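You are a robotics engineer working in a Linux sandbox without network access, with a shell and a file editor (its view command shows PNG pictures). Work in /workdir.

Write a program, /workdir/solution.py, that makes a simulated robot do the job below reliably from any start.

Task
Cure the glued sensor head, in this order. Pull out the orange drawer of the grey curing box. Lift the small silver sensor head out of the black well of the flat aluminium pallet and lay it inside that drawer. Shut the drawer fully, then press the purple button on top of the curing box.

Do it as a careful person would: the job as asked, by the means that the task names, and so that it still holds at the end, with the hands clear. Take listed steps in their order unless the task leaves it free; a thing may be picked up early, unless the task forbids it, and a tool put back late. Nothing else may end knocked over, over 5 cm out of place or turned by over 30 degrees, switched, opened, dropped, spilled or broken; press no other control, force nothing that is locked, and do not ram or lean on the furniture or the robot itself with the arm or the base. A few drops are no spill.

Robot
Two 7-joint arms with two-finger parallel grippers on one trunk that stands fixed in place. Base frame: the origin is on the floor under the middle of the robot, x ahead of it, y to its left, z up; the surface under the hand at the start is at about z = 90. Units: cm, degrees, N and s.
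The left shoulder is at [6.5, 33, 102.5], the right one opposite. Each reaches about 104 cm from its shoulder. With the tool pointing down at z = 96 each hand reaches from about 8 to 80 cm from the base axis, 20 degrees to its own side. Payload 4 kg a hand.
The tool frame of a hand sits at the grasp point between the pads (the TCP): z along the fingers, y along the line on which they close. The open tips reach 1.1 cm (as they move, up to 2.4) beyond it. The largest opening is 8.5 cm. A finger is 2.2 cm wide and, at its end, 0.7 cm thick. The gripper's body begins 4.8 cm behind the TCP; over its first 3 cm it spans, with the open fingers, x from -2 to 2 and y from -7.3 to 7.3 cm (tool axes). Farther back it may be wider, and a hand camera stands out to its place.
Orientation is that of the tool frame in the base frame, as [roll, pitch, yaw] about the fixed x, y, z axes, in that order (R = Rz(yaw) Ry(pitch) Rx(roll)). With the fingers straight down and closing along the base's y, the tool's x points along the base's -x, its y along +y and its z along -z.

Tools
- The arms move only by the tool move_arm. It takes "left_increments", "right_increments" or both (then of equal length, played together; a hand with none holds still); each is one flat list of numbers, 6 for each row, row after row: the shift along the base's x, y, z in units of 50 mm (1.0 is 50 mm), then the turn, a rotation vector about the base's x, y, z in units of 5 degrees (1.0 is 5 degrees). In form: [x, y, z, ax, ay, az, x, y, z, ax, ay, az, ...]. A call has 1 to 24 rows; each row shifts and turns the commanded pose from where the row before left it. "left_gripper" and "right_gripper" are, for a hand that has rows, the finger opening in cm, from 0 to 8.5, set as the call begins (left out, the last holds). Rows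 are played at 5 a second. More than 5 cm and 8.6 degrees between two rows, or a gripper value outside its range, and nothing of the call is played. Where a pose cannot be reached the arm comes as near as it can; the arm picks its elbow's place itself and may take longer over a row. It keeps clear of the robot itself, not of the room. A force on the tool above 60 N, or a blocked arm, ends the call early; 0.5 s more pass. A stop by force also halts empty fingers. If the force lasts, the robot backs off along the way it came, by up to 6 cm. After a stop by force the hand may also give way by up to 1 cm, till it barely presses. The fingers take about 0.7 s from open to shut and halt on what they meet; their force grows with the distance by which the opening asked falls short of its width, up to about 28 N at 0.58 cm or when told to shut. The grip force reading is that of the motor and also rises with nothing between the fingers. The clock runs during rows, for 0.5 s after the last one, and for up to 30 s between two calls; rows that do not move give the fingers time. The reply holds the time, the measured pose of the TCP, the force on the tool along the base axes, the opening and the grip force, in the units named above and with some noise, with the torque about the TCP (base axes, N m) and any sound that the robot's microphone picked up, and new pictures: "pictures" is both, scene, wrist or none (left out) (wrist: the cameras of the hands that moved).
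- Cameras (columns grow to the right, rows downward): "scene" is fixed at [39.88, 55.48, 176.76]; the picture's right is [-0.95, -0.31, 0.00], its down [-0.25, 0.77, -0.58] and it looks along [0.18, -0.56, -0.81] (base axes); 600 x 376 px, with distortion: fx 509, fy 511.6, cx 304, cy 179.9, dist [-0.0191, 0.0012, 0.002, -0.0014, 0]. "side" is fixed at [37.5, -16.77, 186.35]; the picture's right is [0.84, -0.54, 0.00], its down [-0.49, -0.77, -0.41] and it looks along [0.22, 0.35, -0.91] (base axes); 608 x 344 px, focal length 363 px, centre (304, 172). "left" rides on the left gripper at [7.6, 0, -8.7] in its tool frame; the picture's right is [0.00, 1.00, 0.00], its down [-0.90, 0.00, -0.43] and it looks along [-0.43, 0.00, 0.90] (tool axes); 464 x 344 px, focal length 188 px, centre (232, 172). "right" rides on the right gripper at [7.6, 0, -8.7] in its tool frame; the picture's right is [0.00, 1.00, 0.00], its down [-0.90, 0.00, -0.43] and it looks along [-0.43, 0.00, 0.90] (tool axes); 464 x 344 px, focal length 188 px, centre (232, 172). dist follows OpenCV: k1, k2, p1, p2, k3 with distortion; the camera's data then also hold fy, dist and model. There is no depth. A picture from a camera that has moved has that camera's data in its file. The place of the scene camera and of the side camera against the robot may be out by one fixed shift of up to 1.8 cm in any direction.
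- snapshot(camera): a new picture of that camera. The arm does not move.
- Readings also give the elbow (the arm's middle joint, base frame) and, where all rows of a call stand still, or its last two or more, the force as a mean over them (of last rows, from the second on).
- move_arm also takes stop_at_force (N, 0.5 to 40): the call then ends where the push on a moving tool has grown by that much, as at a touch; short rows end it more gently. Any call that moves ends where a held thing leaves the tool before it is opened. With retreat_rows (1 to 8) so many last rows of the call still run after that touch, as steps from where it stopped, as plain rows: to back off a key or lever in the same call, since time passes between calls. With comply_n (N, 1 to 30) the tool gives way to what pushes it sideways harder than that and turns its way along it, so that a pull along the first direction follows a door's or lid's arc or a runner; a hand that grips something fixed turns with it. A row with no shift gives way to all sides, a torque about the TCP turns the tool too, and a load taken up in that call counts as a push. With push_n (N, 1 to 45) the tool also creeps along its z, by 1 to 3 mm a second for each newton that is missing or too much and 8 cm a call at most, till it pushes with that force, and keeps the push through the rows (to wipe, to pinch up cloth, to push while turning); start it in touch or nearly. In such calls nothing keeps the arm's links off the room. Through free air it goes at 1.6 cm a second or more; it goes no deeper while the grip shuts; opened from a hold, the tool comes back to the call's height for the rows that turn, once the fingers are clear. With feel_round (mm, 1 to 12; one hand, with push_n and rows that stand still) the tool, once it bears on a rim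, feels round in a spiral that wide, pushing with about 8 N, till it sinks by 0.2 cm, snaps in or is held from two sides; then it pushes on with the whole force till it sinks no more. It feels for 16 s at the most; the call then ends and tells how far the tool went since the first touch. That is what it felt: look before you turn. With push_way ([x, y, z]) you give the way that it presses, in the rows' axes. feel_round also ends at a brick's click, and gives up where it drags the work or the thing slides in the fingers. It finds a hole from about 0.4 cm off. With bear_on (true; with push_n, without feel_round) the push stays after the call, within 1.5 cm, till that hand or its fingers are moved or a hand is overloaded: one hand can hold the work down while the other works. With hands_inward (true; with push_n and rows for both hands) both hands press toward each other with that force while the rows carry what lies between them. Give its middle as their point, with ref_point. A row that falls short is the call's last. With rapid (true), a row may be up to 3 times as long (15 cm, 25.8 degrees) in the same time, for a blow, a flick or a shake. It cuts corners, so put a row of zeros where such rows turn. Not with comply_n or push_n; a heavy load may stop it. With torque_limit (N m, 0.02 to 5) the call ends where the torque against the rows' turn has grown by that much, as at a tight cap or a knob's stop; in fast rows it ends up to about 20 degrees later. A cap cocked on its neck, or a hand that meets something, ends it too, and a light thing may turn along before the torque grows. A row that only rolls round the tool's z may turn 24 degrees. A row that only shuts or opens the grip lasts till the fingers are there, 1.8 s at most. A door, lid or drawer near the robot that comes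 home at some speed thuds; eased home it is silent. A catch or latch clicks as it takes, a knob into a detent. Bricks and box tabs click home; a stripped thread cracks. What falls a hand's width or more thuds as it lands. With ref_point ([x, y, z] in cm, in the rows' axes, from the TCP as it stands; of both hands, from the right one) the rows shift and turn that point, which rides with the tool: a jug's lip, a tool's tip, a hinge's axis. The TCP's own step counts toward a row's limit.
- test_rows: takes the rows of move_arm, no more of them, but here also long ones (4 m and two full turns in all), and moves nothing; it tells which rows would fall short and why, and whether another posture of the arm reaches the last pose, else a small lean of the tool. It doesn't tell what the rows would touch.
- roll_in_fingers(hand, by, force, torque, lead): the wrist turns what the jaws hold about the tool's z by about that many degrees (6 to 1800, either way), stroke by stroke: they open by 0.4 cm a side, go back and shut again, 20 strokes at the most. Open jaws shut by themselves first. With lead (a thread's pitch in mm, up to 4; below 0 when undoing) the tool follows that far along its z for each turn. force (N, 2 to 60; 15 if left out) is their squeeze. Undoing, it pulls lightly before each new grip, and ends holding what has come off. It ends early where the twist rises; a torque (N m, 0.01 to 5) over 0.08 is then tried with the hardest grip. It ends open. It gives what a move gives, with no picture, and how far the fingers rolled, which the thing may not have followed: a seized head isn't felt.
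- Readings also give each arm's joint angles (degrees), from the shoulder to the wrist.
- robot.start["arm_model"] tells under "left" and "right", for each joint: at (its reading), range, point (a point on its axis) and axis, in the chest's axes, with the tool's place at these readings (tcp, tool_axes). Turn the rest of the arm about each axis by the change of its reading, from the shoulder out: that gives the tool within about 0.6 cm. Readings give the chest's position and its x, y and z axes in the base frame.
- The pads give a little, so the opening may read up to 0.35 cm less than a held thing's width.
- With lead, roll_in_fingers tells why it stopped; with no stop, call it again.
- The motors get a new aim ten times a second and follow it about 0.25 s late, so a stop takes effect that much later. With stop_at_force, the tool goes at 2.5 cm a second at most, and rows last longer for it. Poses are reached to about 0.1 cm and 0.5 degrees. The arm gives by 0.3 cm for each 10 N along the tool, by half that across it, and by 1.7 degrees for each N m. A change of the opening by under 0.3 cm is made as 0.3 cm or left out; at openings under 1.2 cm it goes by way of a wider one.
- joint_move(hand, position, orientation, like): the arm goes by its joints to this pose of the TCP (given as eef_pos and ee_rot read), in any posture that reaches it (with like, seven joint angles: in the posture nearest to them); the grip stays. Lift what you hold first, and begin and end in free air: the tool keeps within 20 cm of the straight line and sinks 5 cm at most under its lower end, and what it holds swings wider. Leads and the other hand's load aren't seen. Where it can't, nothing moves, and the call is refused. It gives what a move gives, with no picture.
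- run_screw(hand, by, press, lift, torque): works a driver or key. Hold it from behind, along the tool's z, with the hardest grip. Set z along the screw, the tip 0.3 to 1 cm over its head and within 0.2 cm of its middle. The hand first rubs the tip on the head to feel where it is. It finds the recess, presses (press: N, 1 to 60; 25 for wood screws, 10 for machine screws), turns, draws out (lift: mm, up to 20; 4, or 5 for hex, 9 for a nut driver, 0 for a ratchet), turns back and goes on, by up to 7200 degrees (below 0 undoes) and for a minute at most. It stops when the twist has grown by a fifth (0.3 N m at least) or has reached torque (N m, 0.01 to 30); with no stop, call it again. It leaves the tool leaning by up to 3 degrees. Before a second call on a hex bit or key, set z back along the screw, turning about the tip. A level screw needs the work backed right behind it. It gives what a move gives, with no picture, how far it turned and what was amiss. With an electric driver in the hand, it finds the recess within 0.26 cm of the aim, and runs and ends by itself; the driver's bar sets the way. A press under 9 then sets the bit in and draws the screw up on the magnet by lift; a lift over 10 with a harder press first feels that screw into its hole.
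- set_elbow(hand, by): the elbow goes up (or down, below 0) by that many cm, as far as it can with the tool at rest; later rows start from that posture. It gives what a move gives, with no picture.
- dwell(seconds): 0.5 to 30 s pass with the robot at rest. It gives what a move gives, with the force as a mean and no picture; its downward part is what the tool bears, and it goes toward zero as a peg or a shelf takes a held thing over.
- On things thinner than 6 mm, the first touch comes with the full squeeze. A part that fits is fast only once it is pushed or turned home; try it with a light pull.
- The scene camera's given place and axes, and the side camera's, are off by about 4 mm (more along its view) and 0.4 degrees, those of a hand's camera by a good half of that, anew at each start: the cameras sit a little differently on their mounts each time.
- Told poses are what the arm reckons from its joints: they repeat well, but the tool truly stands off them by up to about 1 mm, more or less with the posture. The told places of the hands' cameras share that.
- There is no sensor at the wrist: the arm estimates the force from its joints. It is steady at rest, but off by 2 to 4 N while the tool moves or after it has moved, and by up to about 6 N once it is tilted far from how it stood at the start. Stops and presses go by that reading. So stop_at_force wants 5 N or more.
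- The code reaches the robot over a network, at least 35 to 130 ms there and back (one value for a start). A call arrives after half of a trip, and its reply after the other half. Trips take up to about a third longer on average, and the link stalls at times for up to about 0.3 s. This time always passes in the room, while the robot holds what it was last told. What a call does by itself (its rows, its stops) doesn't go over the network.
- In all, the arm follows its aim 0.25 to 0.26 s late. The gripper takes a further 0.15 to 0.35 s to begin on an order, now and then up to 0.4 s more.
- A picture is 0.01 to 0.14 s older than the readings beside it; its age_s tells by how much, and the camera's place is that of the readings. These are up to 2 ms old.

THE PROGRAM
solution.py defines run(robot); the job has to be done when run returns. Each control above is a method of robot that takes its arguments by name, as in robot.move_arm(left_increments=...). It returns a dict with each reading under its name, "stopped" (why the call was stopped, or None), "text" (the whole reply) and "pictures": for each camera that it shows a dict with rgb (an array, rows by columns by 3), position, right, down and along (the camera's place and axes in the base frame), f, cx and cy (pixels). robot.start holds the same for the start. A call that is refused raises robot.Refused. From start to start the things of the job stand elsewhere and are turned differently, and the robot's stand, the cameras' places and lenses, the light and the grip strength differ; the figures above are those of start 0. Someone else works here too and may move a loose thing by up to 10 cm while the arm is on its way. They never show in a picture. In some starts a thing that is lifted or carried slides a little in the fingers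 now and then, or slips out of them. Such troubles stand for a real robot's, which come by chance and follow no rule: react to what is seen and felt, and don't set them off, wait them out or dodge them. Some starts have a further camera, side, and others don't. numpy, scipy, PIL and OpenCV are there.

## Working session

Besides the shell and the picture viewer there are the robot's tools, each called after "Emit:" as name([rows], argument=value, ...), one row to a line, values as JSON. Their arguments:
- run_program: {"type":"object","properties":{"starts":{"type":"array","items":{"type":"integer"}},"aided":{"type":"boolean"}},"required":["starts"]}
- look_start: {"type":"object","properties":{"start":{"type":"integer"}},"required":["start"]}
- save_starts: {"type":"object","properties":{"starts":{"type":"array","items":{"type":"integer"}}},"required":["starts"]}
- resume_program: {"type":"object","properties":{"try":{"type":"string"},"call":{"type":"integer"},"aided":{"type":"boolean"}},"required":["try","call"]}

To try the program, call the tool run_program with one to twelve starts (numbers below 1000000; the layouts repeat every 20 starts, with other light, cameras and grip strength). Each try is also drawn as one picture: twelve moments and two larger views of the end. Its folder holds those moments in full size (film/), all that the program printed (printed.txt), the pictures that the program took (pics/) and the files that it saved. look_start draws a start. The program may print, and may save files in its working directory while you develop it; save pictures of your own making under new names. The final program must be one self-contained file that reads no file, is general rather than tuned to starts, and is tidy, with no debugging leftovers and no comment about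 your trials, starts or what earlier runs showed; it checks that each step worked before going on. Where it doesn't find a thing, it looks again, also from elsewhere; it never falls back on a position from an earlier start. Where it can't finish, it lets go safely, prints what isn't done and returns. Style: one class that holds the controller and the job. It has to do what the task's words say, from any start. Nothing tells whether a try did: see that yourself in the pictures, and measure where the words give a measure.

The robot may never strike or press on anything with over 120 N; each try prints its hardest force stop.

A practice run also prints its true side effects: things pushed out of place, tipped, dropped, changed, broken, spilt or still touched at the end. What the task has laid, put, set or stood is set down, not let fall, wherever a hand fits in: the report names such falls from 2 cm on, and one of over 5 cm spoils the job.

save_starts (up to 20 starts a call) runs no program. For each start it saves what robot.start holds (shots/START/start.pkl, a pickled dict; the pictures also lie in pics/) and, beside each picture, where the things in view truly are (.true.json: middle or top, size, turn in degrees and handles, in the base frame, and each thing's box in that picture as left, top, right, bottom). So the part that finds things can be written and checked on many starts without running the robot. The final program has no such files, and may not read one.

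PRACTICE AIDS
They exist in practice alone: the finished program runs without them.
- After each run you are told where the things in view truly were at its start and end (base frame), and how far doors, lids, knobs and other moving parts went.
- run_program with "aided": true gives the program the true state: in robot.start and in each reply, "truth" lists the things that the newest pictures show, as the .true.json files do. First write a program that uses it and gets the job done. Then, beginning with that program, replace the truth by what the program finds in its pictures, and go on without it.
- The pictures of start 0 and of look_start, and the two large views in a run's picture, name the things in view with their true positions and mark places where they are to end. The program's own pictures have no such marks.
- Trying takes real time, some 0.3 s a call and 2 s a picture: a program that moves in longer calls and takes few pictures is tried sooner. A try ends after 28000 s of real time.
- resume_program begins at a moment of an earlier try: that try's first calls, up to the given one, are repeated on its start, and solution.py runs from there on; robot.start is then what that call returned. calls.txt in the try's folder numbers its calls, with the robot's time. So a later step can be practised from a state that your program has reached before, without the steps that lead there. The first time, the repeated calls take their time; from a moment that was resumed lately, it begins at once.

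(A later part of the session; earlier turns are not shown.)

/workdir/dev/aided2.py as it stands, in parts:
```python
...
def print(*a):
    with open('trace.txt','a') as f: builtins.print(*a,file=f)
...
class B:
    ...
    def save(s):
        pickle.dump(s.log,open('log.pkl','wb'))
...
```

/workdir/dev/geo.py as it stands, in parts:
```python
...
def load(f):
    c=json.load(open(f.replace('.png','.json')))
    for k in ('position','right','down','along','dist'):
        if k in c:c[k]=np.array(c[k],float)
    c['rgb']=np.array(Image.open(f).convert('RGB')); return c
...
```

```bash
cd /workdir && sed -n '24,200p' runs/007_start24/trace.txt | cut -c1-220; echo; for s in 21 25 28; do grep -B2 -A1 "click" runs/007_start$s/trace.txt | tail -4 | cut -c1-200; done
```

```text
  look 6 side 
spot_pallet None (0.0s)
spot_pallet None (0.0s)
spot_pallet [ 44.9 -17.6  90. ] (0.2s)
  mv 40.7 l [61.13, 8.47, 106.5] [180, 0, 180] F [-0.4, 1.7, 1.2] g 8.48 j [13, 48, -39, 36, 29, 102, 145]  
  look 7 left 
  mv 43.2 l [53.2, -4.5, 106.44] [-180, 0, 180] F [1.3, 0.1, 0.3] g 8.48 j [27, 47, -38, 38, 28, 100, 130]  
  look 8 left 
  mv 44.9 l [43.24, -17.51, 106.4] [180, 10, -180] F [0.4, 1.5, 1.0] g 8.48 j [47, 46, -34, 40, 34, 95, 113]  
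  look 9 left 
spot_pallet [ 44.5 -16.8  90. ] (0.2s)
spot_pallet [ 44.7 -16.6  90. ] (0.2s)
spot_pallet None (0.0s)
search_head Head(top=([ 44.42, -16.96,  92.74]), yaw=90, size=(2.1, 1.3, 1.0), score=(0.7530124)) (1.0s)
refine_head Head(top=([ 44.46, -16.96,  92.64]), yaw=np.int64(90), size=(2.1, 1.3, 1.0), score=(0.7777761)) (0.1s)
find_head Head(top=([ 44.46, -16.96,  92.64]), yaw=np.int64(90), size=(2.1, 1.3, 1.0), score=(0.7777761)) (1.5s)
in_tray False (0.0s)
plan_grasp Grasp(hand='left', position=([ 44.46, -16.96,  93.81]), yaw=(1.6653345369377348e-16), lean=0, gap=(3.9000000000000004), route=[([ 44.46, -16.96,  96.12]), ([61.25, -4.46, 96.12]), ([61.26,  8.54, 96.12]), ([61
  mv 48.9 l [44.45, -17.0, 103.98] [-180, 0, 180] F [-0.1, 1.4, 1.6] g 3.88 j [44, 53, -36, 30, 28, 102, 119]  
  mv 50.0 l [44.42, -17.06, 99.33] [180, 0, -180] F [-1.0, 0.7, 0.4] g 3.88 j [42, 53, -36, 40, 28, 93, 116]  
  look 10 left 
refine_head Head(top=([ 44.46, -16.96,  92.64]), yaw=np.int64(90), size=(2.1, 1.3, 1.0), score=(0.81682175)) (0.0s)
  mv 51.1 l [44.53, -16.89, 95.76] [-180, 0, 180] F [0.0, 0.2, 1.2] g 3.88 j [40, 53, -36, 47, 28, 87, 115]  
  look 11 left 
refine_head Head(top=([ 44.42, -17.  ,  92.64]), yaw=np.int64(90), size=(2.1, 1.3, 1.0), score=(0.82024235)) (0.0s)
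  mv 52.0 l [44.37, -16.99, 95.42] [-180, 0, -180] F [-0.8, 0.8, 0.6] g 3.88 j [40, 53, -36, 47, 28, 86, 114]  
  mv 53.4 l [44.41, -17.08, 94.52] [180, 0, -180] F [-0.2, 0.0, 1.3] g 3.88 j [40, 54, -36, 47, 28, 86, 114]  
  mv 56.4 l [44.41, -17.1, 93.85] [180, 0, -180] F [-0.5, 1.1, 2.2] g 3.88 j [40, 54, -36, 48, 28, 85, 114] STOP 
  mv 57.1 l [44.41, -17.06, 94.02] [180, 0, 180] F [0.2, 0.8, 0.2] g 3.88 j [40, 54, -36, 48, 29, 85, 114]  
  mv 59.3 l [44.42, -17.06, 94.03] [180, 0, 180] F [0.1, 0.8, 0.5] g 2.12 j [40, 54, -36, 48, 29, 85, 114]  
pick True (0.2s)
  mv 60.2 l [44.41, -17.04, 96.24] [-180, 0, -180] F [-0.6, 0.4, 0.6] g 2.12 j [40, 53, -36, 46, 28, 87, 114]  
  mv 64.0 l [61.18, -4.39, 96.03] [-180, 0, -180] F [1.4, 0.0, 0.6] g 2.12 j [27, 60, -34, 30, 30, 94, 137]  
  mv 66.5 l [61.29, 8.51, 96.11] [-180, 0, -180] F [0.1, 0.5, 0.8] g 2.12 j [9, 49, -37, 54, 27, 84, 141]  
  mv 67.4 l [61.28, 8.54, 95.4] [180, 0, 180] F [0.9, 1.2, 1.6] g 2.12 j [9, 49, -37, 55, 28, 83, 141]  
  mv 70.7 l [61.28, 8.53, 94.56] [180, 0, 180] F [-0.5, 0.6, 1.7] g 2.12 j [9, 50, -37, 56, 28, 81, 141] STOP 
  mv 72.6 l [61.28, 8.53, 94.56] [180, 0, 180] F [-0.4, 0.3, 0.9] g 3.56 j [9, 50, -37, 56, 28, 81, 141]  
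carry None (0.0s)
  mv 73.9 l [61.25, 8.53, 98.55] [180, 0, 180] F [0.3, 1.1, 0.0] g 3.56 j [10, 48, -37, 51, 27, 87, 142]  
  mv 75.1 l [61.29, 8.55, 106.44] [180, 0, 180] F [-0.7, 0.7, 1.5] g 3.56 j [14, 48, -36, 36, 27, 101, 146]  
  mv 76.4 l [61.25, 8.54, 106.37] [-180, 0, 180] F [0.4, 0.7, 0.9] g 8.53 j [13, 48, -37, 37, 26, 101, 146]  
  look 12 left 
  mv 78.0 l [53.19, -4.51, 106.47] [180, 0, -180] F [0.9, 1.1, 1.6] g 8.53 j [28, 48, -35, 36, 26, 101, 131]  
  look 13 left 
  mv 79.7 l [43.24, -17.56, 106.43] [-180, 10, 180] F [1.0, -0.6, 1.5] g 8.53 j [48, 46, -32, 40, 32, 94, 114]  
  look 14 left 
spot_pallet [ 44.4 -16.8  90. ] (0.2s)
spot_pallet [ 44.5 -16.6  90. ] (0.2s)
spot_pallet None (0.0s)
search_head Head(top=([ 39.04, -19.09,  93.04]), yaw=50, size=(1.3, 1.0, 2.1), score=(0.1749194)) (1.1s)
new_things [([60.98,  8.77, 92.84]), ([70.18, 13.57, 90.74]), ([70.28,  4.07, 90.74]), ([ 48.78, -15.03,  92.34])] (0.2s)
  mv 83.8 l [60.93, 4.68, 99.95] [-180, 0, 180] F [-0.7, 0.3, 1.1] g 8.53 j [16, 50, -35, 44, 26, 91, 141]  
  look 15 left 
  mv 85.1 l [60.92, 12.76, 99.9] [-180, 0, 180] F [-0.5, 0.1, 2.1] g 8.48 j [5, 45, -38, 56, 25, 86, 145]  
  look 16 left 
  mv 86.3 l [61.0, 12.76, 103.94] [-180, 0, 180] F [0.4, 0.9, 0.2] g 8.53 j [6, 44, -38, 49, 25, 93, 147]  
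  mv 87.1 l [60.91, 12.75, 106.33] [-180, 0, 180] F [-0.4, 0.8, 0.9] g 8.48 j [7, 44, -37, 44, 25, 97, 148]  
search_head Head(top=([60.26,  8.05, 94.24]), yaw=0, size=(1.3, 1.0, 2.1), score=(0.023988966)) (0.2s)
refine_head Head(top=([60.26,  8.09, 94.24]), yaw=np.int64(0), size=(1.3, 1.0, 2.1), score=(0.024635365)) (0.1s)
  mv 89.3 l [68.46, 9.59, 106.64] [-180, 10, -180] F [-0.3, 1.0, 0.5] g 8.53 j [14, 50, -34, 30, 31, 95, 150]  
  look 17 left 
  mv 91.5 l [68.6, 17.53, 106.31] [180, 10, -180] F [0.2, 0.0, 0.5] g 8.53 j [3, 45, -35, 42, 29, 88, 154]  
  look 18 left 
search_head Head(top=([70.33, 14.08, 91.84]), yaw=100, size=(1.3, 1.0, 2.1), score=(0.4904464)) (0.3s)
refine_head Head(top=([70.26, 14.03, 92.04]), yaw=np.int64(100), size=(1.3, 1.0, 2.1), score=(0.5290921)) (0.1s)
find_head Head(top=([70.26, 14.03, 92.04]), yaw=np.int64(100), size=(1.3, 1.0, 2.1), score=(0.5290921)) (2.8s)
in_tray False (0.0s)
plan_grasp None (2.6s)

  mv 126.2 l [72.33, 24.03, 109.26] [180, 15, 180] F [-2.1, 1.4, -1.0] g 0.0 j [-6, 48, -52, 37, 44, 91, 157]  
  mv 128.4 l [72.29, 24.18, 105.19] [-180, 15, -180] F [-1.5, 1.0, 1.2] g 0.0 j [-9, 48, -53, 47, 44, 84, 153]  
  mv 133.7 l [72.27, 24.19, 104.2] [-180, 16, -180] F [-2.9, 1.5, 2.5] g 0.0 j [-10, 48, -52, 50, 43, 81, 152] STOP ['heard: click']
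  mv 134.7 l [72.37, 24.11, 109.18] [180, 15, -180] F [-2.0, 1.3, -0.8] g 0.0 j [-5, 48, -51, 36, 43, 91, 157]  
  mv 114.2 l [71.74, 3.77, 109.46] [180, 20, 179] F [-1.0, 0.4, -0.1] g 0.0 j [22, 53, -33, 21, 38, 92, 148]  
  mv 116.5 l [71.67, 3.75, 105.21] [180, 20, 180] F [-1.1, 1.2, 1.9] g 0.0 j [19, 50, -33, 36, 38, 82, 143]  
  mv 121.8 l [71.73, 3.67, 104.26] [-180, 21, 180] F [-0.9, 0.5, 3.2] g 0.0 j [18, 50, -33, 39, 37, 79, 141] STOP ['heard: click']
  mv 122.8 l [71.75, 3.8, 109.13] [180, 20, 180] F [-0.5, 1.7, -0.7] g 0.0 j [22, 53, -32, 22, 37, 92, 148]  
  mv 117.8 l [72.16, 14.0, 109.15] [180, 15, -180] F [-2.4, -0.5, 1.7] g 0.0 j [10, 51, -42, 26, 40, 95, 153]  
  mv 120.1 l [72.17, 14.03, 105.05] [-180, 15, -180] F [-0.8, -0.9, 2.5] g 0.0 j [5, 50, -45, 39, 41, 86, 148]  
  mv 124.9 l [72.2, 14.01, 104.19] [-179, 16, -179] F [-0.3, -0.9, 3.5] g 0.0 j [4, 50, -45, 42, 41, 84, 147] STOP ['heard: click']
  mv 125.9 l [72.2, 13.94, 109.02] [180, 14, -180] F [-0.7, 0.0, 0.8] g 0.0 j [10, 52, -43, 26, 42, 95, 154]  
```

View /workdir/runs/007_start24/film.png

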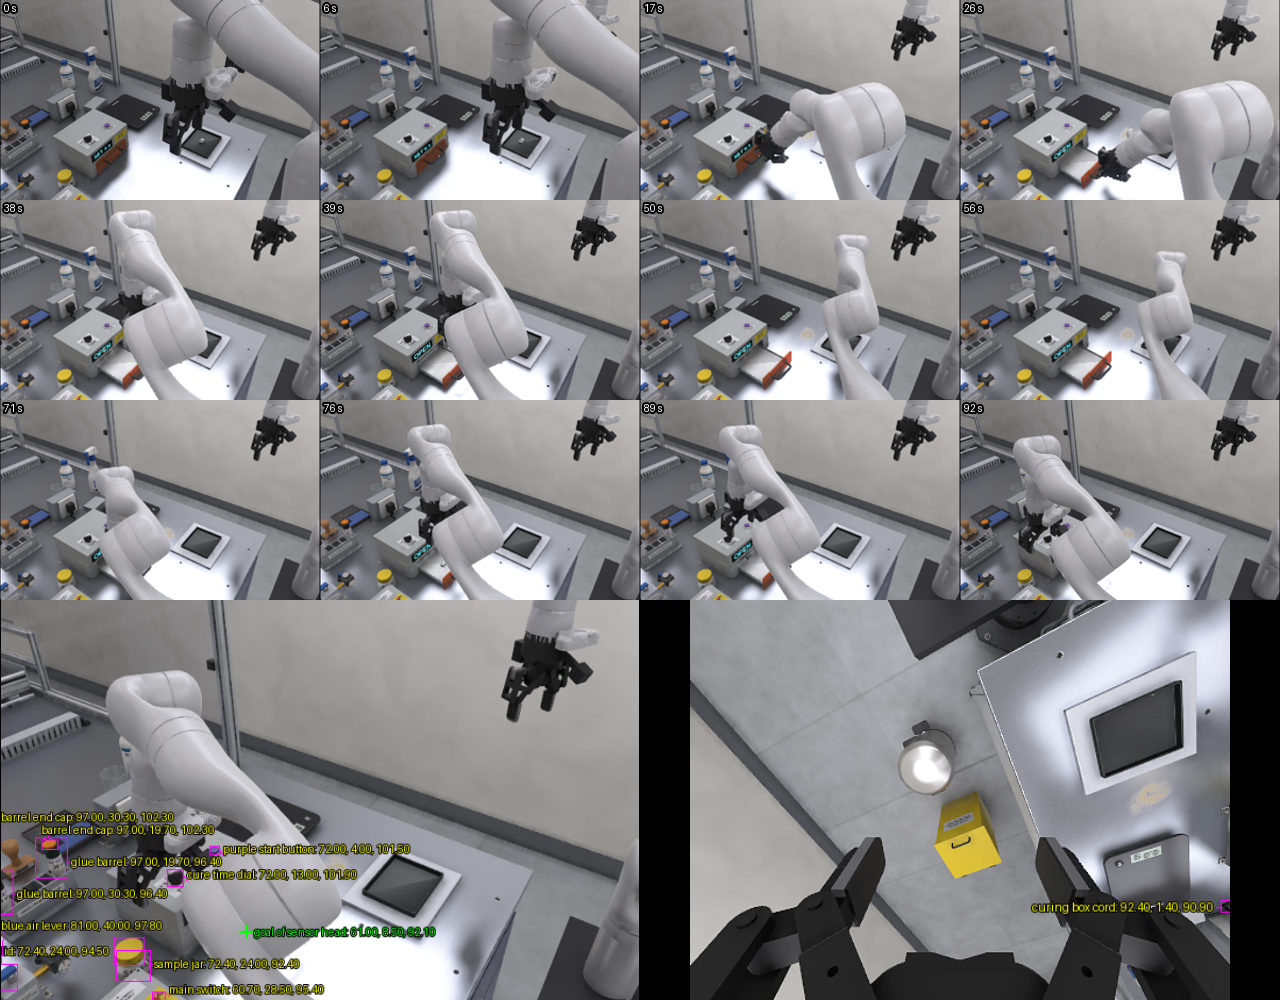

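```bash
cd /workdir && ls runs/007_start24/pics | grep png | tr '\n' ' '; cat runs/007_start24/printed.txt | tail -5; tail -22 runs/007_start24/calls.txt | cut -c1-160; cat > dev/vw.py <<'E'
import sys,pickle,numpy as np
from PIL import Image, ImageDraw
d,out=sys.argv[1],sys.argv[2]; idx=[int(x) for x in sys.argv[3].split(',')]; cols=int(sys.argv[4]) if len(sys.argv)>4 else 3
V=pickle.load(open(d+'/views.pkl','rb'))
ims=[]
for i in idx:
    im=Image.fromarray(V[i]['pic']['rgb']).resize((464,344)); ImageDraw.Draw(im).text((4,4),str(i),fill=(255,0,0)); ims.append(im)
W=Image.new('RGB',(464*cols,344*((len(ims)+cols-1)//cols)))
for k,im in enumerate(ims): W.paste(im,(464*(k%cols),344*(k//cols)))
W.save(out)
E
python dev/vw.py runs/007_start24 /tmp/a.png 12,13,14,15,16,17
```

```text
000_left.png 000_right.png 000_scene.png 000_side.png 006_left.png 009_left.png 011_left.png 027_left.png 028_left.png 029_scene.png 030_side.png 032_left.png 034_left.png 037_left.png 041_left.png 043_left.png 062_left.png 064_left.png 066_left.png 069_left.png 071_left.png 076_left.png 078_left.png Stopped: the fingers cannot get at the sensor head. Not done: lay the sensor head in the drawer; shut the drawer; press the purple button.
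43 66.5 s move_arm
44 67.4 s move_arm
45 70.7 s move_arm
46 72.6 s move_arm
47 73.9 s move_arm
48 75.1 s move_arm
49 76.4 s move_arm
50 76.4 s snapshot
51 78.0 s move_arm
52 78.1 s snapshot
53 79.7 s move_arm
54 79.7 s snapshot
55 83.8 s move_arm
56 83.9 s snapshot
57 85.1 s move_arm
58 85.1 s snapshot
59 86.3 s move_arm
60 87.1 s move_arm
61 89.3 s move_arm
62 89.4 s snapshot
63 91.5 s move_arm
64 91.5 s snapshot
```

View /tmp/a.png

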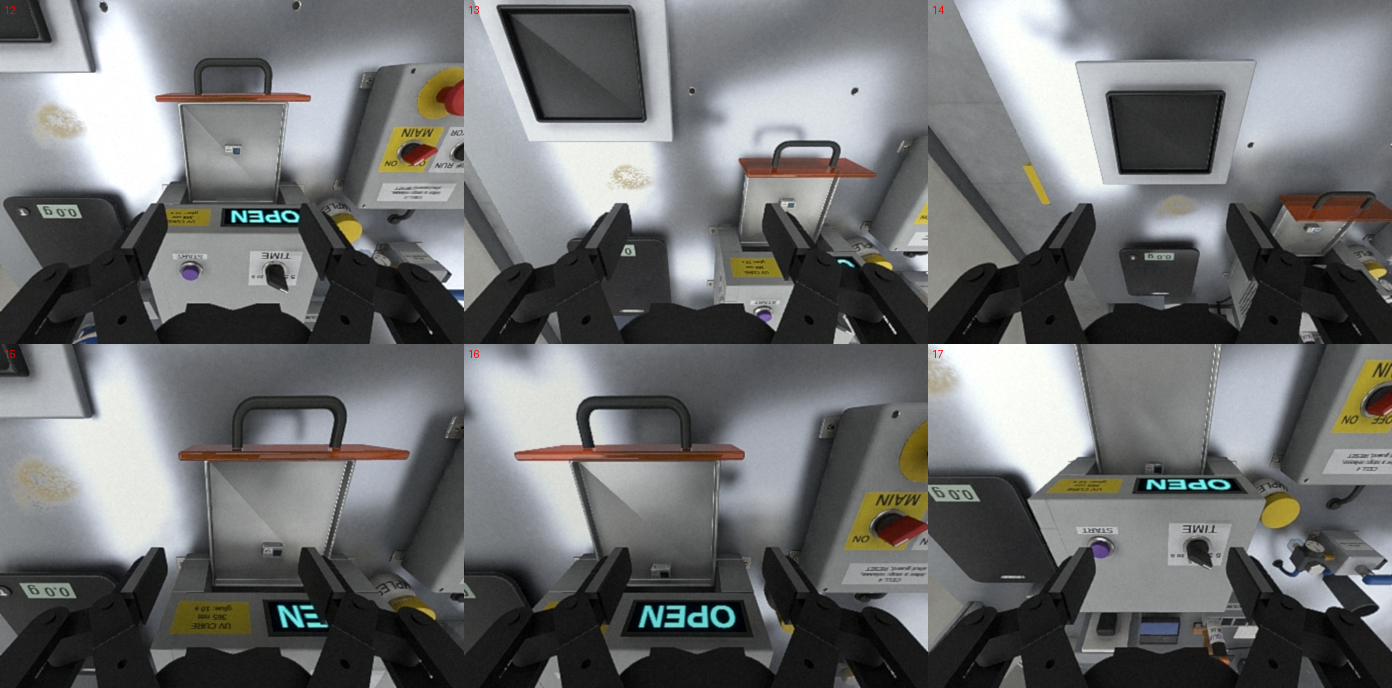

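```bash
cd /workdir && for s in 22 23; do echo == $s; sed -n '/^find_head/,/^shut_drawer/p' runs/007_start$s/trace.txt | sed -e 's/ F \[.*\] g / g /; s/ j \[[^]]*\]//' | grep -v spot_pallet | head -75 | cut -c1-150; done
```

```text
== 22
find_head Head(top=([44.9 , -5.64, 92.62]), yaw=np.int64(87), size=(2.1, 1.3, 1.0), score=(0.73259777)) (1.8s)
in_tray False (0.0s)
plan_grasp Grasp(hand='left', position=([44.9 , -5.64, 93.79]), yaw=(-2.999999999999956), lean=0, gap=(3.9000000000000004), route=[([44.9 , -5.64, 96.
  mv 50.1 l [44.9, -5.62, 103.91] [-180, 0, 177] g 3.93  
  mv 51.3 l [44.88, -5.61, 99.27] [180, 0, 177] g 3.93  
  look 10 left 
refine_head Head(top=([44.9 , -5.6 , 92.62]), yaw=np.int64(90), size=(2.1, 1.3, 1.0), score=(0.80018324)) (0.0s)
  mv 52.4 l [44.9, -5.69, 95.8] [180, 0, 177] g 3.93  
  look 11 left 
refine_head Head(top=([44.9 , -5.6 , 92.62]), yaw=np.int64(90), size=(2.1, 1.3, 1.0), score=(0.80283755)) (0.0s)
  mv 53.4 l [44.92, -5.55, 95.4] [-180, 0, 177] g 3.93  
  mv 54.8 l [44.82, -5.59, 94.45] [180, 0, 177] g 3.93  
  mv 58.0 l [44.87, -5.6, 93.72] [180, 0, 177] g 3.96 STOP 
  mv 58.8 l [44.85, -5.62, 93.97] [-180, 0, 177] g 3.93  
  mv 61.0 l [44.85, -5.63, 93.98] [-180, 0, 177] g 2.13  
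pick True (0.2s)
  mv 61.9 l [44.84, -5.64, 96.09] [180, 0, 177] g 2.13  
  mv 63.4 l [48.7, -0.13, 96.13] [180, 0, 177] g 0.0 STOP ['stopped in row 5 (left hand): the held thing left the tool; the commanded pose is now the 
carry None (0.0s)
  mv 64.5 l [48.68, -0.15, 100.16] [180, 0, 177] g 0.0  
  mv 65.5 l [48.7, -0.09, 106.43] [180, 0, 177] g 0.0  
  mv 67.7 l [56.1, 23.31, 106.36] [-180, 0, 180] g 8.52  
  look 12 left 
  mv 69.5 l [50.42, 9.21, 106.39] [180, 0, -180] g 8.52  
  look 13 left 
  mv 71.2 l [44.87, -4.97, 106.46] [180, 0, 180] g 8.52  
  look 14 left 
search_head Head(top=([46.42, -3.44, 92.72]), yaw=80, size=(2.1, 1.3, 1.0), score=(0.70741737)) (1.2s)
refine_head Head(top=([46.46, -3.44, 92.62]), yaw=np.int64(86), size=(2.1, 1.3, 1.0), score=(0.7453885)) (0.1s)
find_head Head(top=([46.46, -3.44, 92.62]), yaw=np.int64(86), size=(2.1, 1.3, 1.0), score=(0.7453885)) (1.9s)
in_tray False (0.0s)
plan_grasp Grasp(hand='left', position=([46.46, -3.44, 93.79]), yaw=(-3.999999999999956), lean=0, gap=(3.9000000000000004), route=[([46.46, -3.44, 96.
  mv 74.6 l [46.39, -3.47, 103.93] [-180, 0, 176] g 3.96  
  mv 75.8 l [46.46, -3.4, 99.25] [-180, 0, 176] g 3.96  
  look 15 left 
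refine_head Head(top=([46.46, -3.44, 92.62]), yaw=np.int64(86), size=(2.1, 1.3, 1.0), score=(0.8087638)) (0.0s)
  mv 77.0 l [46.45, -3.44, 95.79] [-180, 0, 176] g 3.96  
  look 16 left 
refine_head Head(top=([46.46, -3.44, 92.62]), yaw=np.int64(86), size=(2.1, 1.3, 1.0), score=(0.8068995)) (0.0s)
  mv 77.9 l [46.5, -3.47, 95.51] [180, 0, 176] g 3.96  
  mv 79.5 l [46.41, -3.42, 94.45] [180, 0, 176] g 3.96  
  mv 82.6 l [46.41, -3.45, 93.73] [180, 0, 176] g 3.96 STOP 
  mv 83.3 l [46.42, -3.46, 93.94] [-180, 0, 176] g 3.96  
  mv 85.5 l [46.43, -3.46, 93.94] [-180, 0, 176] g 2.13  
pick True (0.2s)
  mv 86.5 l [46.44, -3.42, 96.1] [-180, 0, 176] g 2.13  
  mv 89.5 l [56.06, 10.44, 96.1] [-180, 0, 176] g 2.13  
  mv 91.9 l [56.04, 23.42, 96.1] [180, 0, 176] g 2.13  
  mv 92.9 l [56.08, 23.31, 95.46] [-180, 0, 176] g 2.13  
  mv 96.2 l [56.1, 23.36, 94.44] [-180, 0, 176] g 2.13 STOP 
  mv 98.2 l [56.11, 23.36, 94.44] [-180, 0, 176] g 3.51  
carry None (0.0s)
  mv 99.4 l [56.05, 23.27, 98.44] [-180, 0, 176] g 3.51  
  mv 100.6 l [56.09, 23.43, 106.41] [-180, 0, 176] g 3.51  
  mv 102.1 l [56.11, 23.33, 106.43] [-180, 0, 180] g 8.52  
  look 17 left 
  mv 103.8 l [50.51, 9.17, 106.41] [180, 0, 180] g 8.52  
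  look 18 left 
  mv 105.5 l [44.83, -4.92, 106.35] [180, 0, 180] g 8.52  
  look 19 left 
search_head Head(top=([48.82, -9.94, 93.92]), yaw=120, size=(1.3, 1.0, 2.1), score=(0.2267135)) (1.0s)
new_things [([55.94, 23.29, 92.82]), ([63.84, 18.79, 92.82]), ([64.74, 25.19, 90.72]), ([67.64, 26.99, 90.72])] (0.1s)
  mv 109.3 l [55.85, 19.28, 100.02] [-180, 0, 180] g 8.52  
  look 20 left 
  mv 110.7 l [55.96, 27.31, 99.98] [-180, 0, 180] g 8.52  
  look 21 left 
  mv 112.1 l [55.99, 27.25, 103.9] [180, 0, 180] g 8.52  
  mv 112.9 l [55.93, 27.34, 106.36] [-180, 0, 180] g 8.52  
search_head Head(top=([56.  , 23.2 , 93.02]), yaw=80, size=(2.1, 1.0, 1.3), score=(0.50869423)) (0.2s)
refine_head Head(top=([56.  , 23.2 , 93.02]), yaw=np.int64(80), size=(2.1, 1.0, 1.3), score=(0.55213517)) (0.1s)
find_head Head(top=([56.  , 23.2 , 93.02]), yaw=np.int64(80), size=(2.1, 1.0, 1.3), score=(0.55213517)) (2.0s)
in_tray True (0.0s)
  mv 114.3 l [48.21, 23.46, 111.21] [180, 0, 180] g 8.52  
  mv 115.1 l [48.23, 23.42, 111.08] [-180, 0, 180] g 8.52  
  mv 118.2 l [41.54, 23.38, 101.48] [-145, 0, -90] g 2.97  
== 23
find_head Head(top=([ 50.02, -12.94,  92.48]), yaw=np.int64(90), size=(2.1, 1.3, 1.0), score=(0.8261711)) (1.6s)
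in_tray False (0.0s)
plan_grasp Grasp(hand='left', position=([ 50.02, -12.94,  93.65]), yaw=(-1.4988010832439613e-15), lean=0, gap=(3.9000000000000004), route=[([ 50.02, -
  mv 45.8 l [50.0, -12.99, 103.89] [180, 0, 180] g 3.89  
  mv 46.9 l [50.11, -12.91, 99.11] [180, 0, 180] g 3.89  
  look 10 left 
refine_head Head(top=([ 50.1 , -12.9 ,  92.48]), yaw=np.int64(90), size=(2.1, 1.3, 1.0), score=(0.86557966)) (0.0s)
  mv 48.0 l [50.05, -12.89, 95.68] [-180, 0, -180] g 3.89  
  look 11 left 
refine_head Head(top=([ 49.49, -13.41,  92.48]), yaw=np.int64(93), size=(2.1, 1.3, 1.0), score=(0.08793871)) (0.0s)
pick False (0.1s)
  mv 49.2 l [50.04, -12.88, 99.67] [-180, 0, -180] g 3.89  
  mv 50.4 l [48.0, -10.59, 106.25] [-180, 0, -180] g 3.89  
  mv 52.4 l [61.28, 8.47, 106.16] [-180, 0, -180] g 8.53  
  look 12 left 
  mv 53.8 l [55.69, -1.78, 106.34] [180, 0, -179] g 8.53  
  look 13 left 
  mv 55.9 l [50.29, -12.15, 106.34] [-180, 0, -180] g 8.53  
  look 14 left 
search_head Head(top=([ 47.27, -14.21,  92.58]), yaw=100, size=(2.1, 1.3, 1.0), score=(0.77583563)) (1.2s)
refine_head Head(top=([ 47.31, -14.16,  92.58]), yaw=np.int64(97), size=(2.1, 1.3, 1.0), score=(0.82553345)) (0.1s)
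find_head Head(top=([ 47.31, -14.16,  92.58]), yaw=np.int64(97), size=(2.1, 1.3, 1.0), score=(0.82553345)) (1.8s)
in_tray False (0.0s)
plan_grasp Grasp(hand='left', position=([ 47.9 , -14.09,  93.65]), yaw=(6.999999999999998), lean=0, gap=(3.9000000000000004), route=[([ 47.9 , -14.09,
  mv 58.8 l [47.85, -14.14, 103.78] [-180, 0, -173] g 3.92  
  mv 60.7 l [47.94, -14.09, 99.1] [180, 0, -173] g 3.92  
  look 15 left 
refine_head Head(top=([ 47.23, -14.17,  92.58]), yaw=np.int64(94), size=(2.1, 1.3, 1.0), score=(0.86063313)) (0.0s)
  mv 61.8 l [47.75, -14.1, 95.62] [180, 0, -173] g 3.92  
  look 16 left 
refine_head Head(top=([ 47.23, -14.17,  92.58]), yaw=np.int64(94), size=(2.1, 1.3, 1.0), score=(0.84835964)) (0.0s)
  mv 62.6 l [47.84, -14.11, 95.2] [180, 0, -173] g 3.92  
  mv 64.0 l [47.84, -14.11, 94.35] [180, 0, -173] g 3.92  
  mv 67.1 l [47.82, -14.14, 93.85] [-180, 0, -173] g 3.92 STOP 
  mv 67.9 l [47.82, -14.15, 94.07] [-180, 0, -173] g 3.92  
  mv 70.0 l [47.82, -14.15, 94.08] [-180, 0, -173] g 2.08  
pick True (0.1s)
  mv 71.0 l [47.82, -14.15, 96.06] [-180, 0, -173] g 2.08  
  mv 73.9 l [61.41, -4.4, 95.78] [-180, 0, -173] g 2.08  
  mv 76.5 l [61.35, 8.53, 96.01] [180, 0, -173] g 2.08  
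  mv 77.4 l [61.25, 8.55, 95.26] [180, 0, -173] g 2.08  
  mv 80.3 l [61.27, 8.57, 94.58] [180, 0, -173] g 2.08 STOP 
  mv 82.2 l [61.28, 8.57, 94.58] [-180, 0, -173] g 3.48  
carry None (0.0s)
  mv 83.4 l [61.26, 8.5, 98.6] [-180, 0, -173] g 3.48  
  mv 84.5 l [61.23, 8.6, 106.23] [180, 0, -173] g 3.48  
  mv 86.0 l [61.35, 8.57, 106.3] [180, 0, -180] g 8.48  
  look 17 left 
  mv 87.4 l [55.76, -1.79, 106.27] [180, 0, -180] g 8.48  
  look 18 left 
  mv 88.8 l [50.23, -12.23, 106.22] [-180, 0, -180] g 8.48  
  look 19 left 
search_head Head(top=([ 54.37, -16.79,  93.78]), yaw=160, size=(1.3, 1.0, 2.1), score=(0.17533343)) (1.0s)
new_things [([60.65,  8.67, 92.68]), ([ 57.75, -20.93,  91.78]), ([80.85, -1.63, 90.58]), ([69.35,  5.37, 92.68])] (0.1s)
  mv 92.1 l [60.58, 4.63, 99.83] [-180, 0, 180] g 8.48  
  look 20 left 
  mv 93.4 l [60.64, 12.72, 99.8] [180, 0, -180] g 8.48  
  look 21 left 
  mv 94.6 l [60.72, 12.67, 103.72] [180, 0, -180] g 8.48  
  mv 95.3 l [60.55, 12.69, 106.22] [180, 0, -180] g 8.48  
search_head Head(top=([60.68,  8.51, 92.88]), yaw=100, size=(2.1, 1.0, 1.3), score=(0.469829)) (0.2s)
refine_head Head(top=([60.68,  8.51, 92.88]), yaw=np.int64(97), size=(2.1, 1.0, 1.3), score=(0.5710847)) (0.1s)
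find_head Head(top=([60.68,  8.51, 92.88]), yaw=np.int64(97), size=(2.1, 1.0, 1.3), score=(0.5710847)) (1.9s)
in_tray True (0.0s)
  mv 96.7 l [53.54, 8.54, 111.1] [180, 0, -180] g 8.48  
  mv 97.5 l [53.44, 8.55, 111.01] [-180, 0, 180] g 8.48  
  mv 100.7 l [46.75, 8.35, 101.22] [-145, 0, -90] g 2.97  
  mv 101.6 l [49.38, 8.52, 97.64] [-145, 0, -90] g 2.97  
  mv 103.4 l [51.12, 8.55, 95.06] [-145, 0, -90] g 2.97  
  mv 105.6 l [51.32, 8.44, 95.15] [-145, 0, -90] g 0.81  
  mv 110.5 l [61.91, 8.44, 95.17] [-145, 0, -90] g 0.81  
  mv 113.3 l [62.81, 8.44, 95.16] [-145, 0, -90] g 0.81 STOP ['heard: click']
  mv 115.2 l [62.83, 8.55, 95.06] [-145, 0, -90] g 3.0  
  mv 116.6 l [59.99, 8.53, 99.2] [-145, 0, -90] g 3.0  
  mv 118.8 l [62.81, 8.55, 110.05] [-180, 0, -120] g 3.0  
```

```bash
cd /workdir && python -c "
from PIL import Image
a=Image.open('runs/007_start24/pics/076_left.png').crop((130,160,220,240)).resize((540,480),Image.LANCZOS)
b=Image.open('runs/007_start24/pics/009_left.png').resize((647,480))
W=Image.new('RGB',(1187,480));W.paste(a,(0,0));W.paste(b,(540,0));W.save('/tmp/a.png')"; python - <<'E'
import json,glob
for t in json.load(open(glob.glob('/workdir/shots/0/pics/*scene.true.json')[0]))['things']:
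    if 'purple' in t['name']: print(t)
E
grep -n "" runs/007_start25/calls.txt | tail -12; ls runs/007_start25/
```

```text
{'name': 'purple start button', 'centre': [72.0, 19.0, 101.5], 'handles': [[72.0, 19.0, 101.9]], 'moves': 'slides', 'axis': [0.0, 0.0, -1.0], 'now': -0.0, 'shut_open': [0.0, 0.3], 'box': [189, 220, 200, 231]}
71:71 108.0 s move_arm
72:72 111.0 s joint_move
73:73 112.3 s move_arm
74:74 112.3 s snapshot
75:75 114.2 s move_arm
76:76 116.5 s move_arm
77:77 121.8 s move_arm
78:78 122.8 s move_arm
79:79 124.9 s joint_move
80:80 126.2 s move_arm
81:81 126.3 s snapshot
82:82 131.9 s dwell
calls.txt
film
film.png
pics
printed.txt
solution.py
trace.txt
views.pkl
```

View /tmp/a.png

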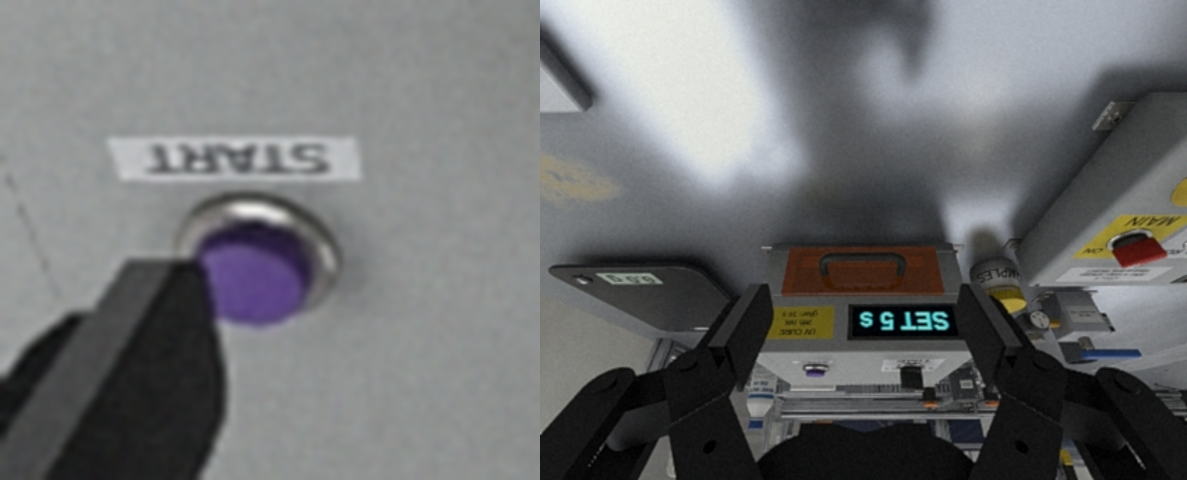

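```bash
cd /workdir && cat > solution.py <<'E'
import numpy as np
def run(robot):
    def b(r): 
        t=[t for t in r.get('truth',[]) if 'purple' in t['name']]
        print(r['clock'],r['left_eef_pos'],r['left_ft_force'],t[0]['now'] if t else None,[x[:200] for x in r['text'].split('\n') if 'heard' in x or 'stopped' in x])
    r=robot.move_arm(left_increments=[0,0,-0.12/5,0,0,0]*24,stop_at_force=16,pictures='wrist'); b(r)
    for i in range(5):
        r=robot.move_arm(left_increments=[0,0,-0.1/5,0,0,0]+[0]*12,pictures='wrist'); b(r)
    r=robot.move_arm(left_increments=[0,0,0.5,0,0,0]*2,pictures='wrist'); b(r)
E
```

```text
(no output)
```

Emit:
resume_program(try="007_start25", call=76, aided=true)

```text
start 25: the program ran to its end; ended at 129 s after 7 calls; force stops 0; side effects: none; picture: runs/008_start25/film.png
truly, at the start (base frame, cm): curing drawer middle [71.0, 8.5, 92.7], slid to 0.0 (shut 0.0, open 11.5); sensor head middle [52.6, -17.0, 92.1], turned -90.0 degrees; purple start button middle [72.0, 4.0, 101.5], slid to -0.0 (shut 0.0, open 0.3); conveyor pallet middle [52.6, -17.0, 91.2], turned -90.0 degrees; red emergency stop button middle [54.8, 29.5, 96.5], slid to 0.0 (shut 0.0, open 0.6); main switch middle [60.7, 28.5, 95.4], turned to 90.0 degrees (shut 0.0, open 90.0); blue reset button middle [55.3, 37.5, 95.0], slid to -0.0 (shut 0.0, open 0.3)
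truly, at the end (base frame, cm): curing drawer middle [71.0, 8.5, 92.7], slid to 0.0 (shut 0.0, open 11.5); sensor head middle [72.6, 8.4, 92.6], turned -93.0 degrees; purple start button middle [72.0, 4.0, 101.5], slid to -0.0 (shut 0.0, open 0.3); cure time dial middle [72.0, 13.0, 101.9], turned to 0.0 degrees (shut 0.0, open 110.0); lid middle [80.6, 24.0, 94.5], turned -91.0 degrees; curing box cord middle [92.4, 1.4, 90.9]; sample jar middle [80.6, 24.0, 92.4], turned -91.0 degrees; bench scale middle [80.0, -18.0, 90.9], turned -90.0 degrees; main switch middle [60.7, 28.5, 95.4], turned to 90.0 degrees (shut 0.0, open 90.0); barrel end cap middle [97.0, 19.7, 102.3], turned -90.0 degrees; curing box plug middle [99.8, -1.0, 95.5], turned -90.0 degrees; glue barrel middle [97.0, 19.7, 96.4], turned -90.0 degrees; bench scale tare button middle [71.4, -23.5, 91.9], slid to -0.0 (shut 0.0, open 0.2); red emergency stop button middle [54.8, 29.5, 96.5], slid to 0.0 (shut 0.0, open 0.6); conveyor pallet middle [52.6, -17.0, 91.2], turned -90.0 degrees; cleanroom sponge middle [96.0, -12.0, 91.4]
truly, parts that move: curing drawer slides from 0 (shut) to 115 (open) mm: 0 at the start, 0 to 115 on the way, 0 at the end; purple start button slides from 0 (shut) to 3 (open) mm: -0 at the start, -0 to 3 on the way, -0 at the end; red emergency stop button slides from 0 (shut) to 6 (open) mm: 0 at the start, 0 to 0 on the way, 0 at the end; main switch turns from 0 (shut) to 90 (open) degrees: 90 at the start, 90 to 90 on the way, 90 at the end; blue reset button slides from 0 (shut) to 3 (open) mm: -0 at the start, -0 to -0 on the way, -0 at the end; cure time dial turns from 0 (shut) to 110 (open) degrees: 0 at the start, 0 to 0 on the way, 0 at the end; conveyor switch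 turns from 0 (shut) to 70 (open) degrees: 0 at the start, 0 to 0 on the way, 0 at the end; transfer switch turns from 0 (shut) to 70 (open) degrees: 0 at the start, 0 to 0 on the way, 0 at the end
121.8 [71.72, 3.69, 104.26] [-1.5, 0.6, 3.7] 0.18 ['heard: click', "stopped in row 24 (left hand): the force on the tool changed by as much as was asked; the commanded pose now lies on the row's line, as far along as the tool got"]
123.0 [71.74, 3.68, 104.17] [-0.5, 0.6, 3.8] 0.26 []
124.2 [71.73, 3.68, 104.13] [-1.1, 0.8, 4.2] 0.3 []
125.4 [71.73, 3.68, 104.13] [-1.1, 0.9, 5.7] 0.3 []
126.7 [71.73, 3.68, 104.12] [-1.4, 0.9, 6.8] 0.3 []
127.8 [71.73, 3.68, 104.12] [-1.5, 0.8, 6.7] 0.3 []
128.9 [71.72, 3.71, 108.55] [-1.1, 0.5, 1.0] -0.0 []
```

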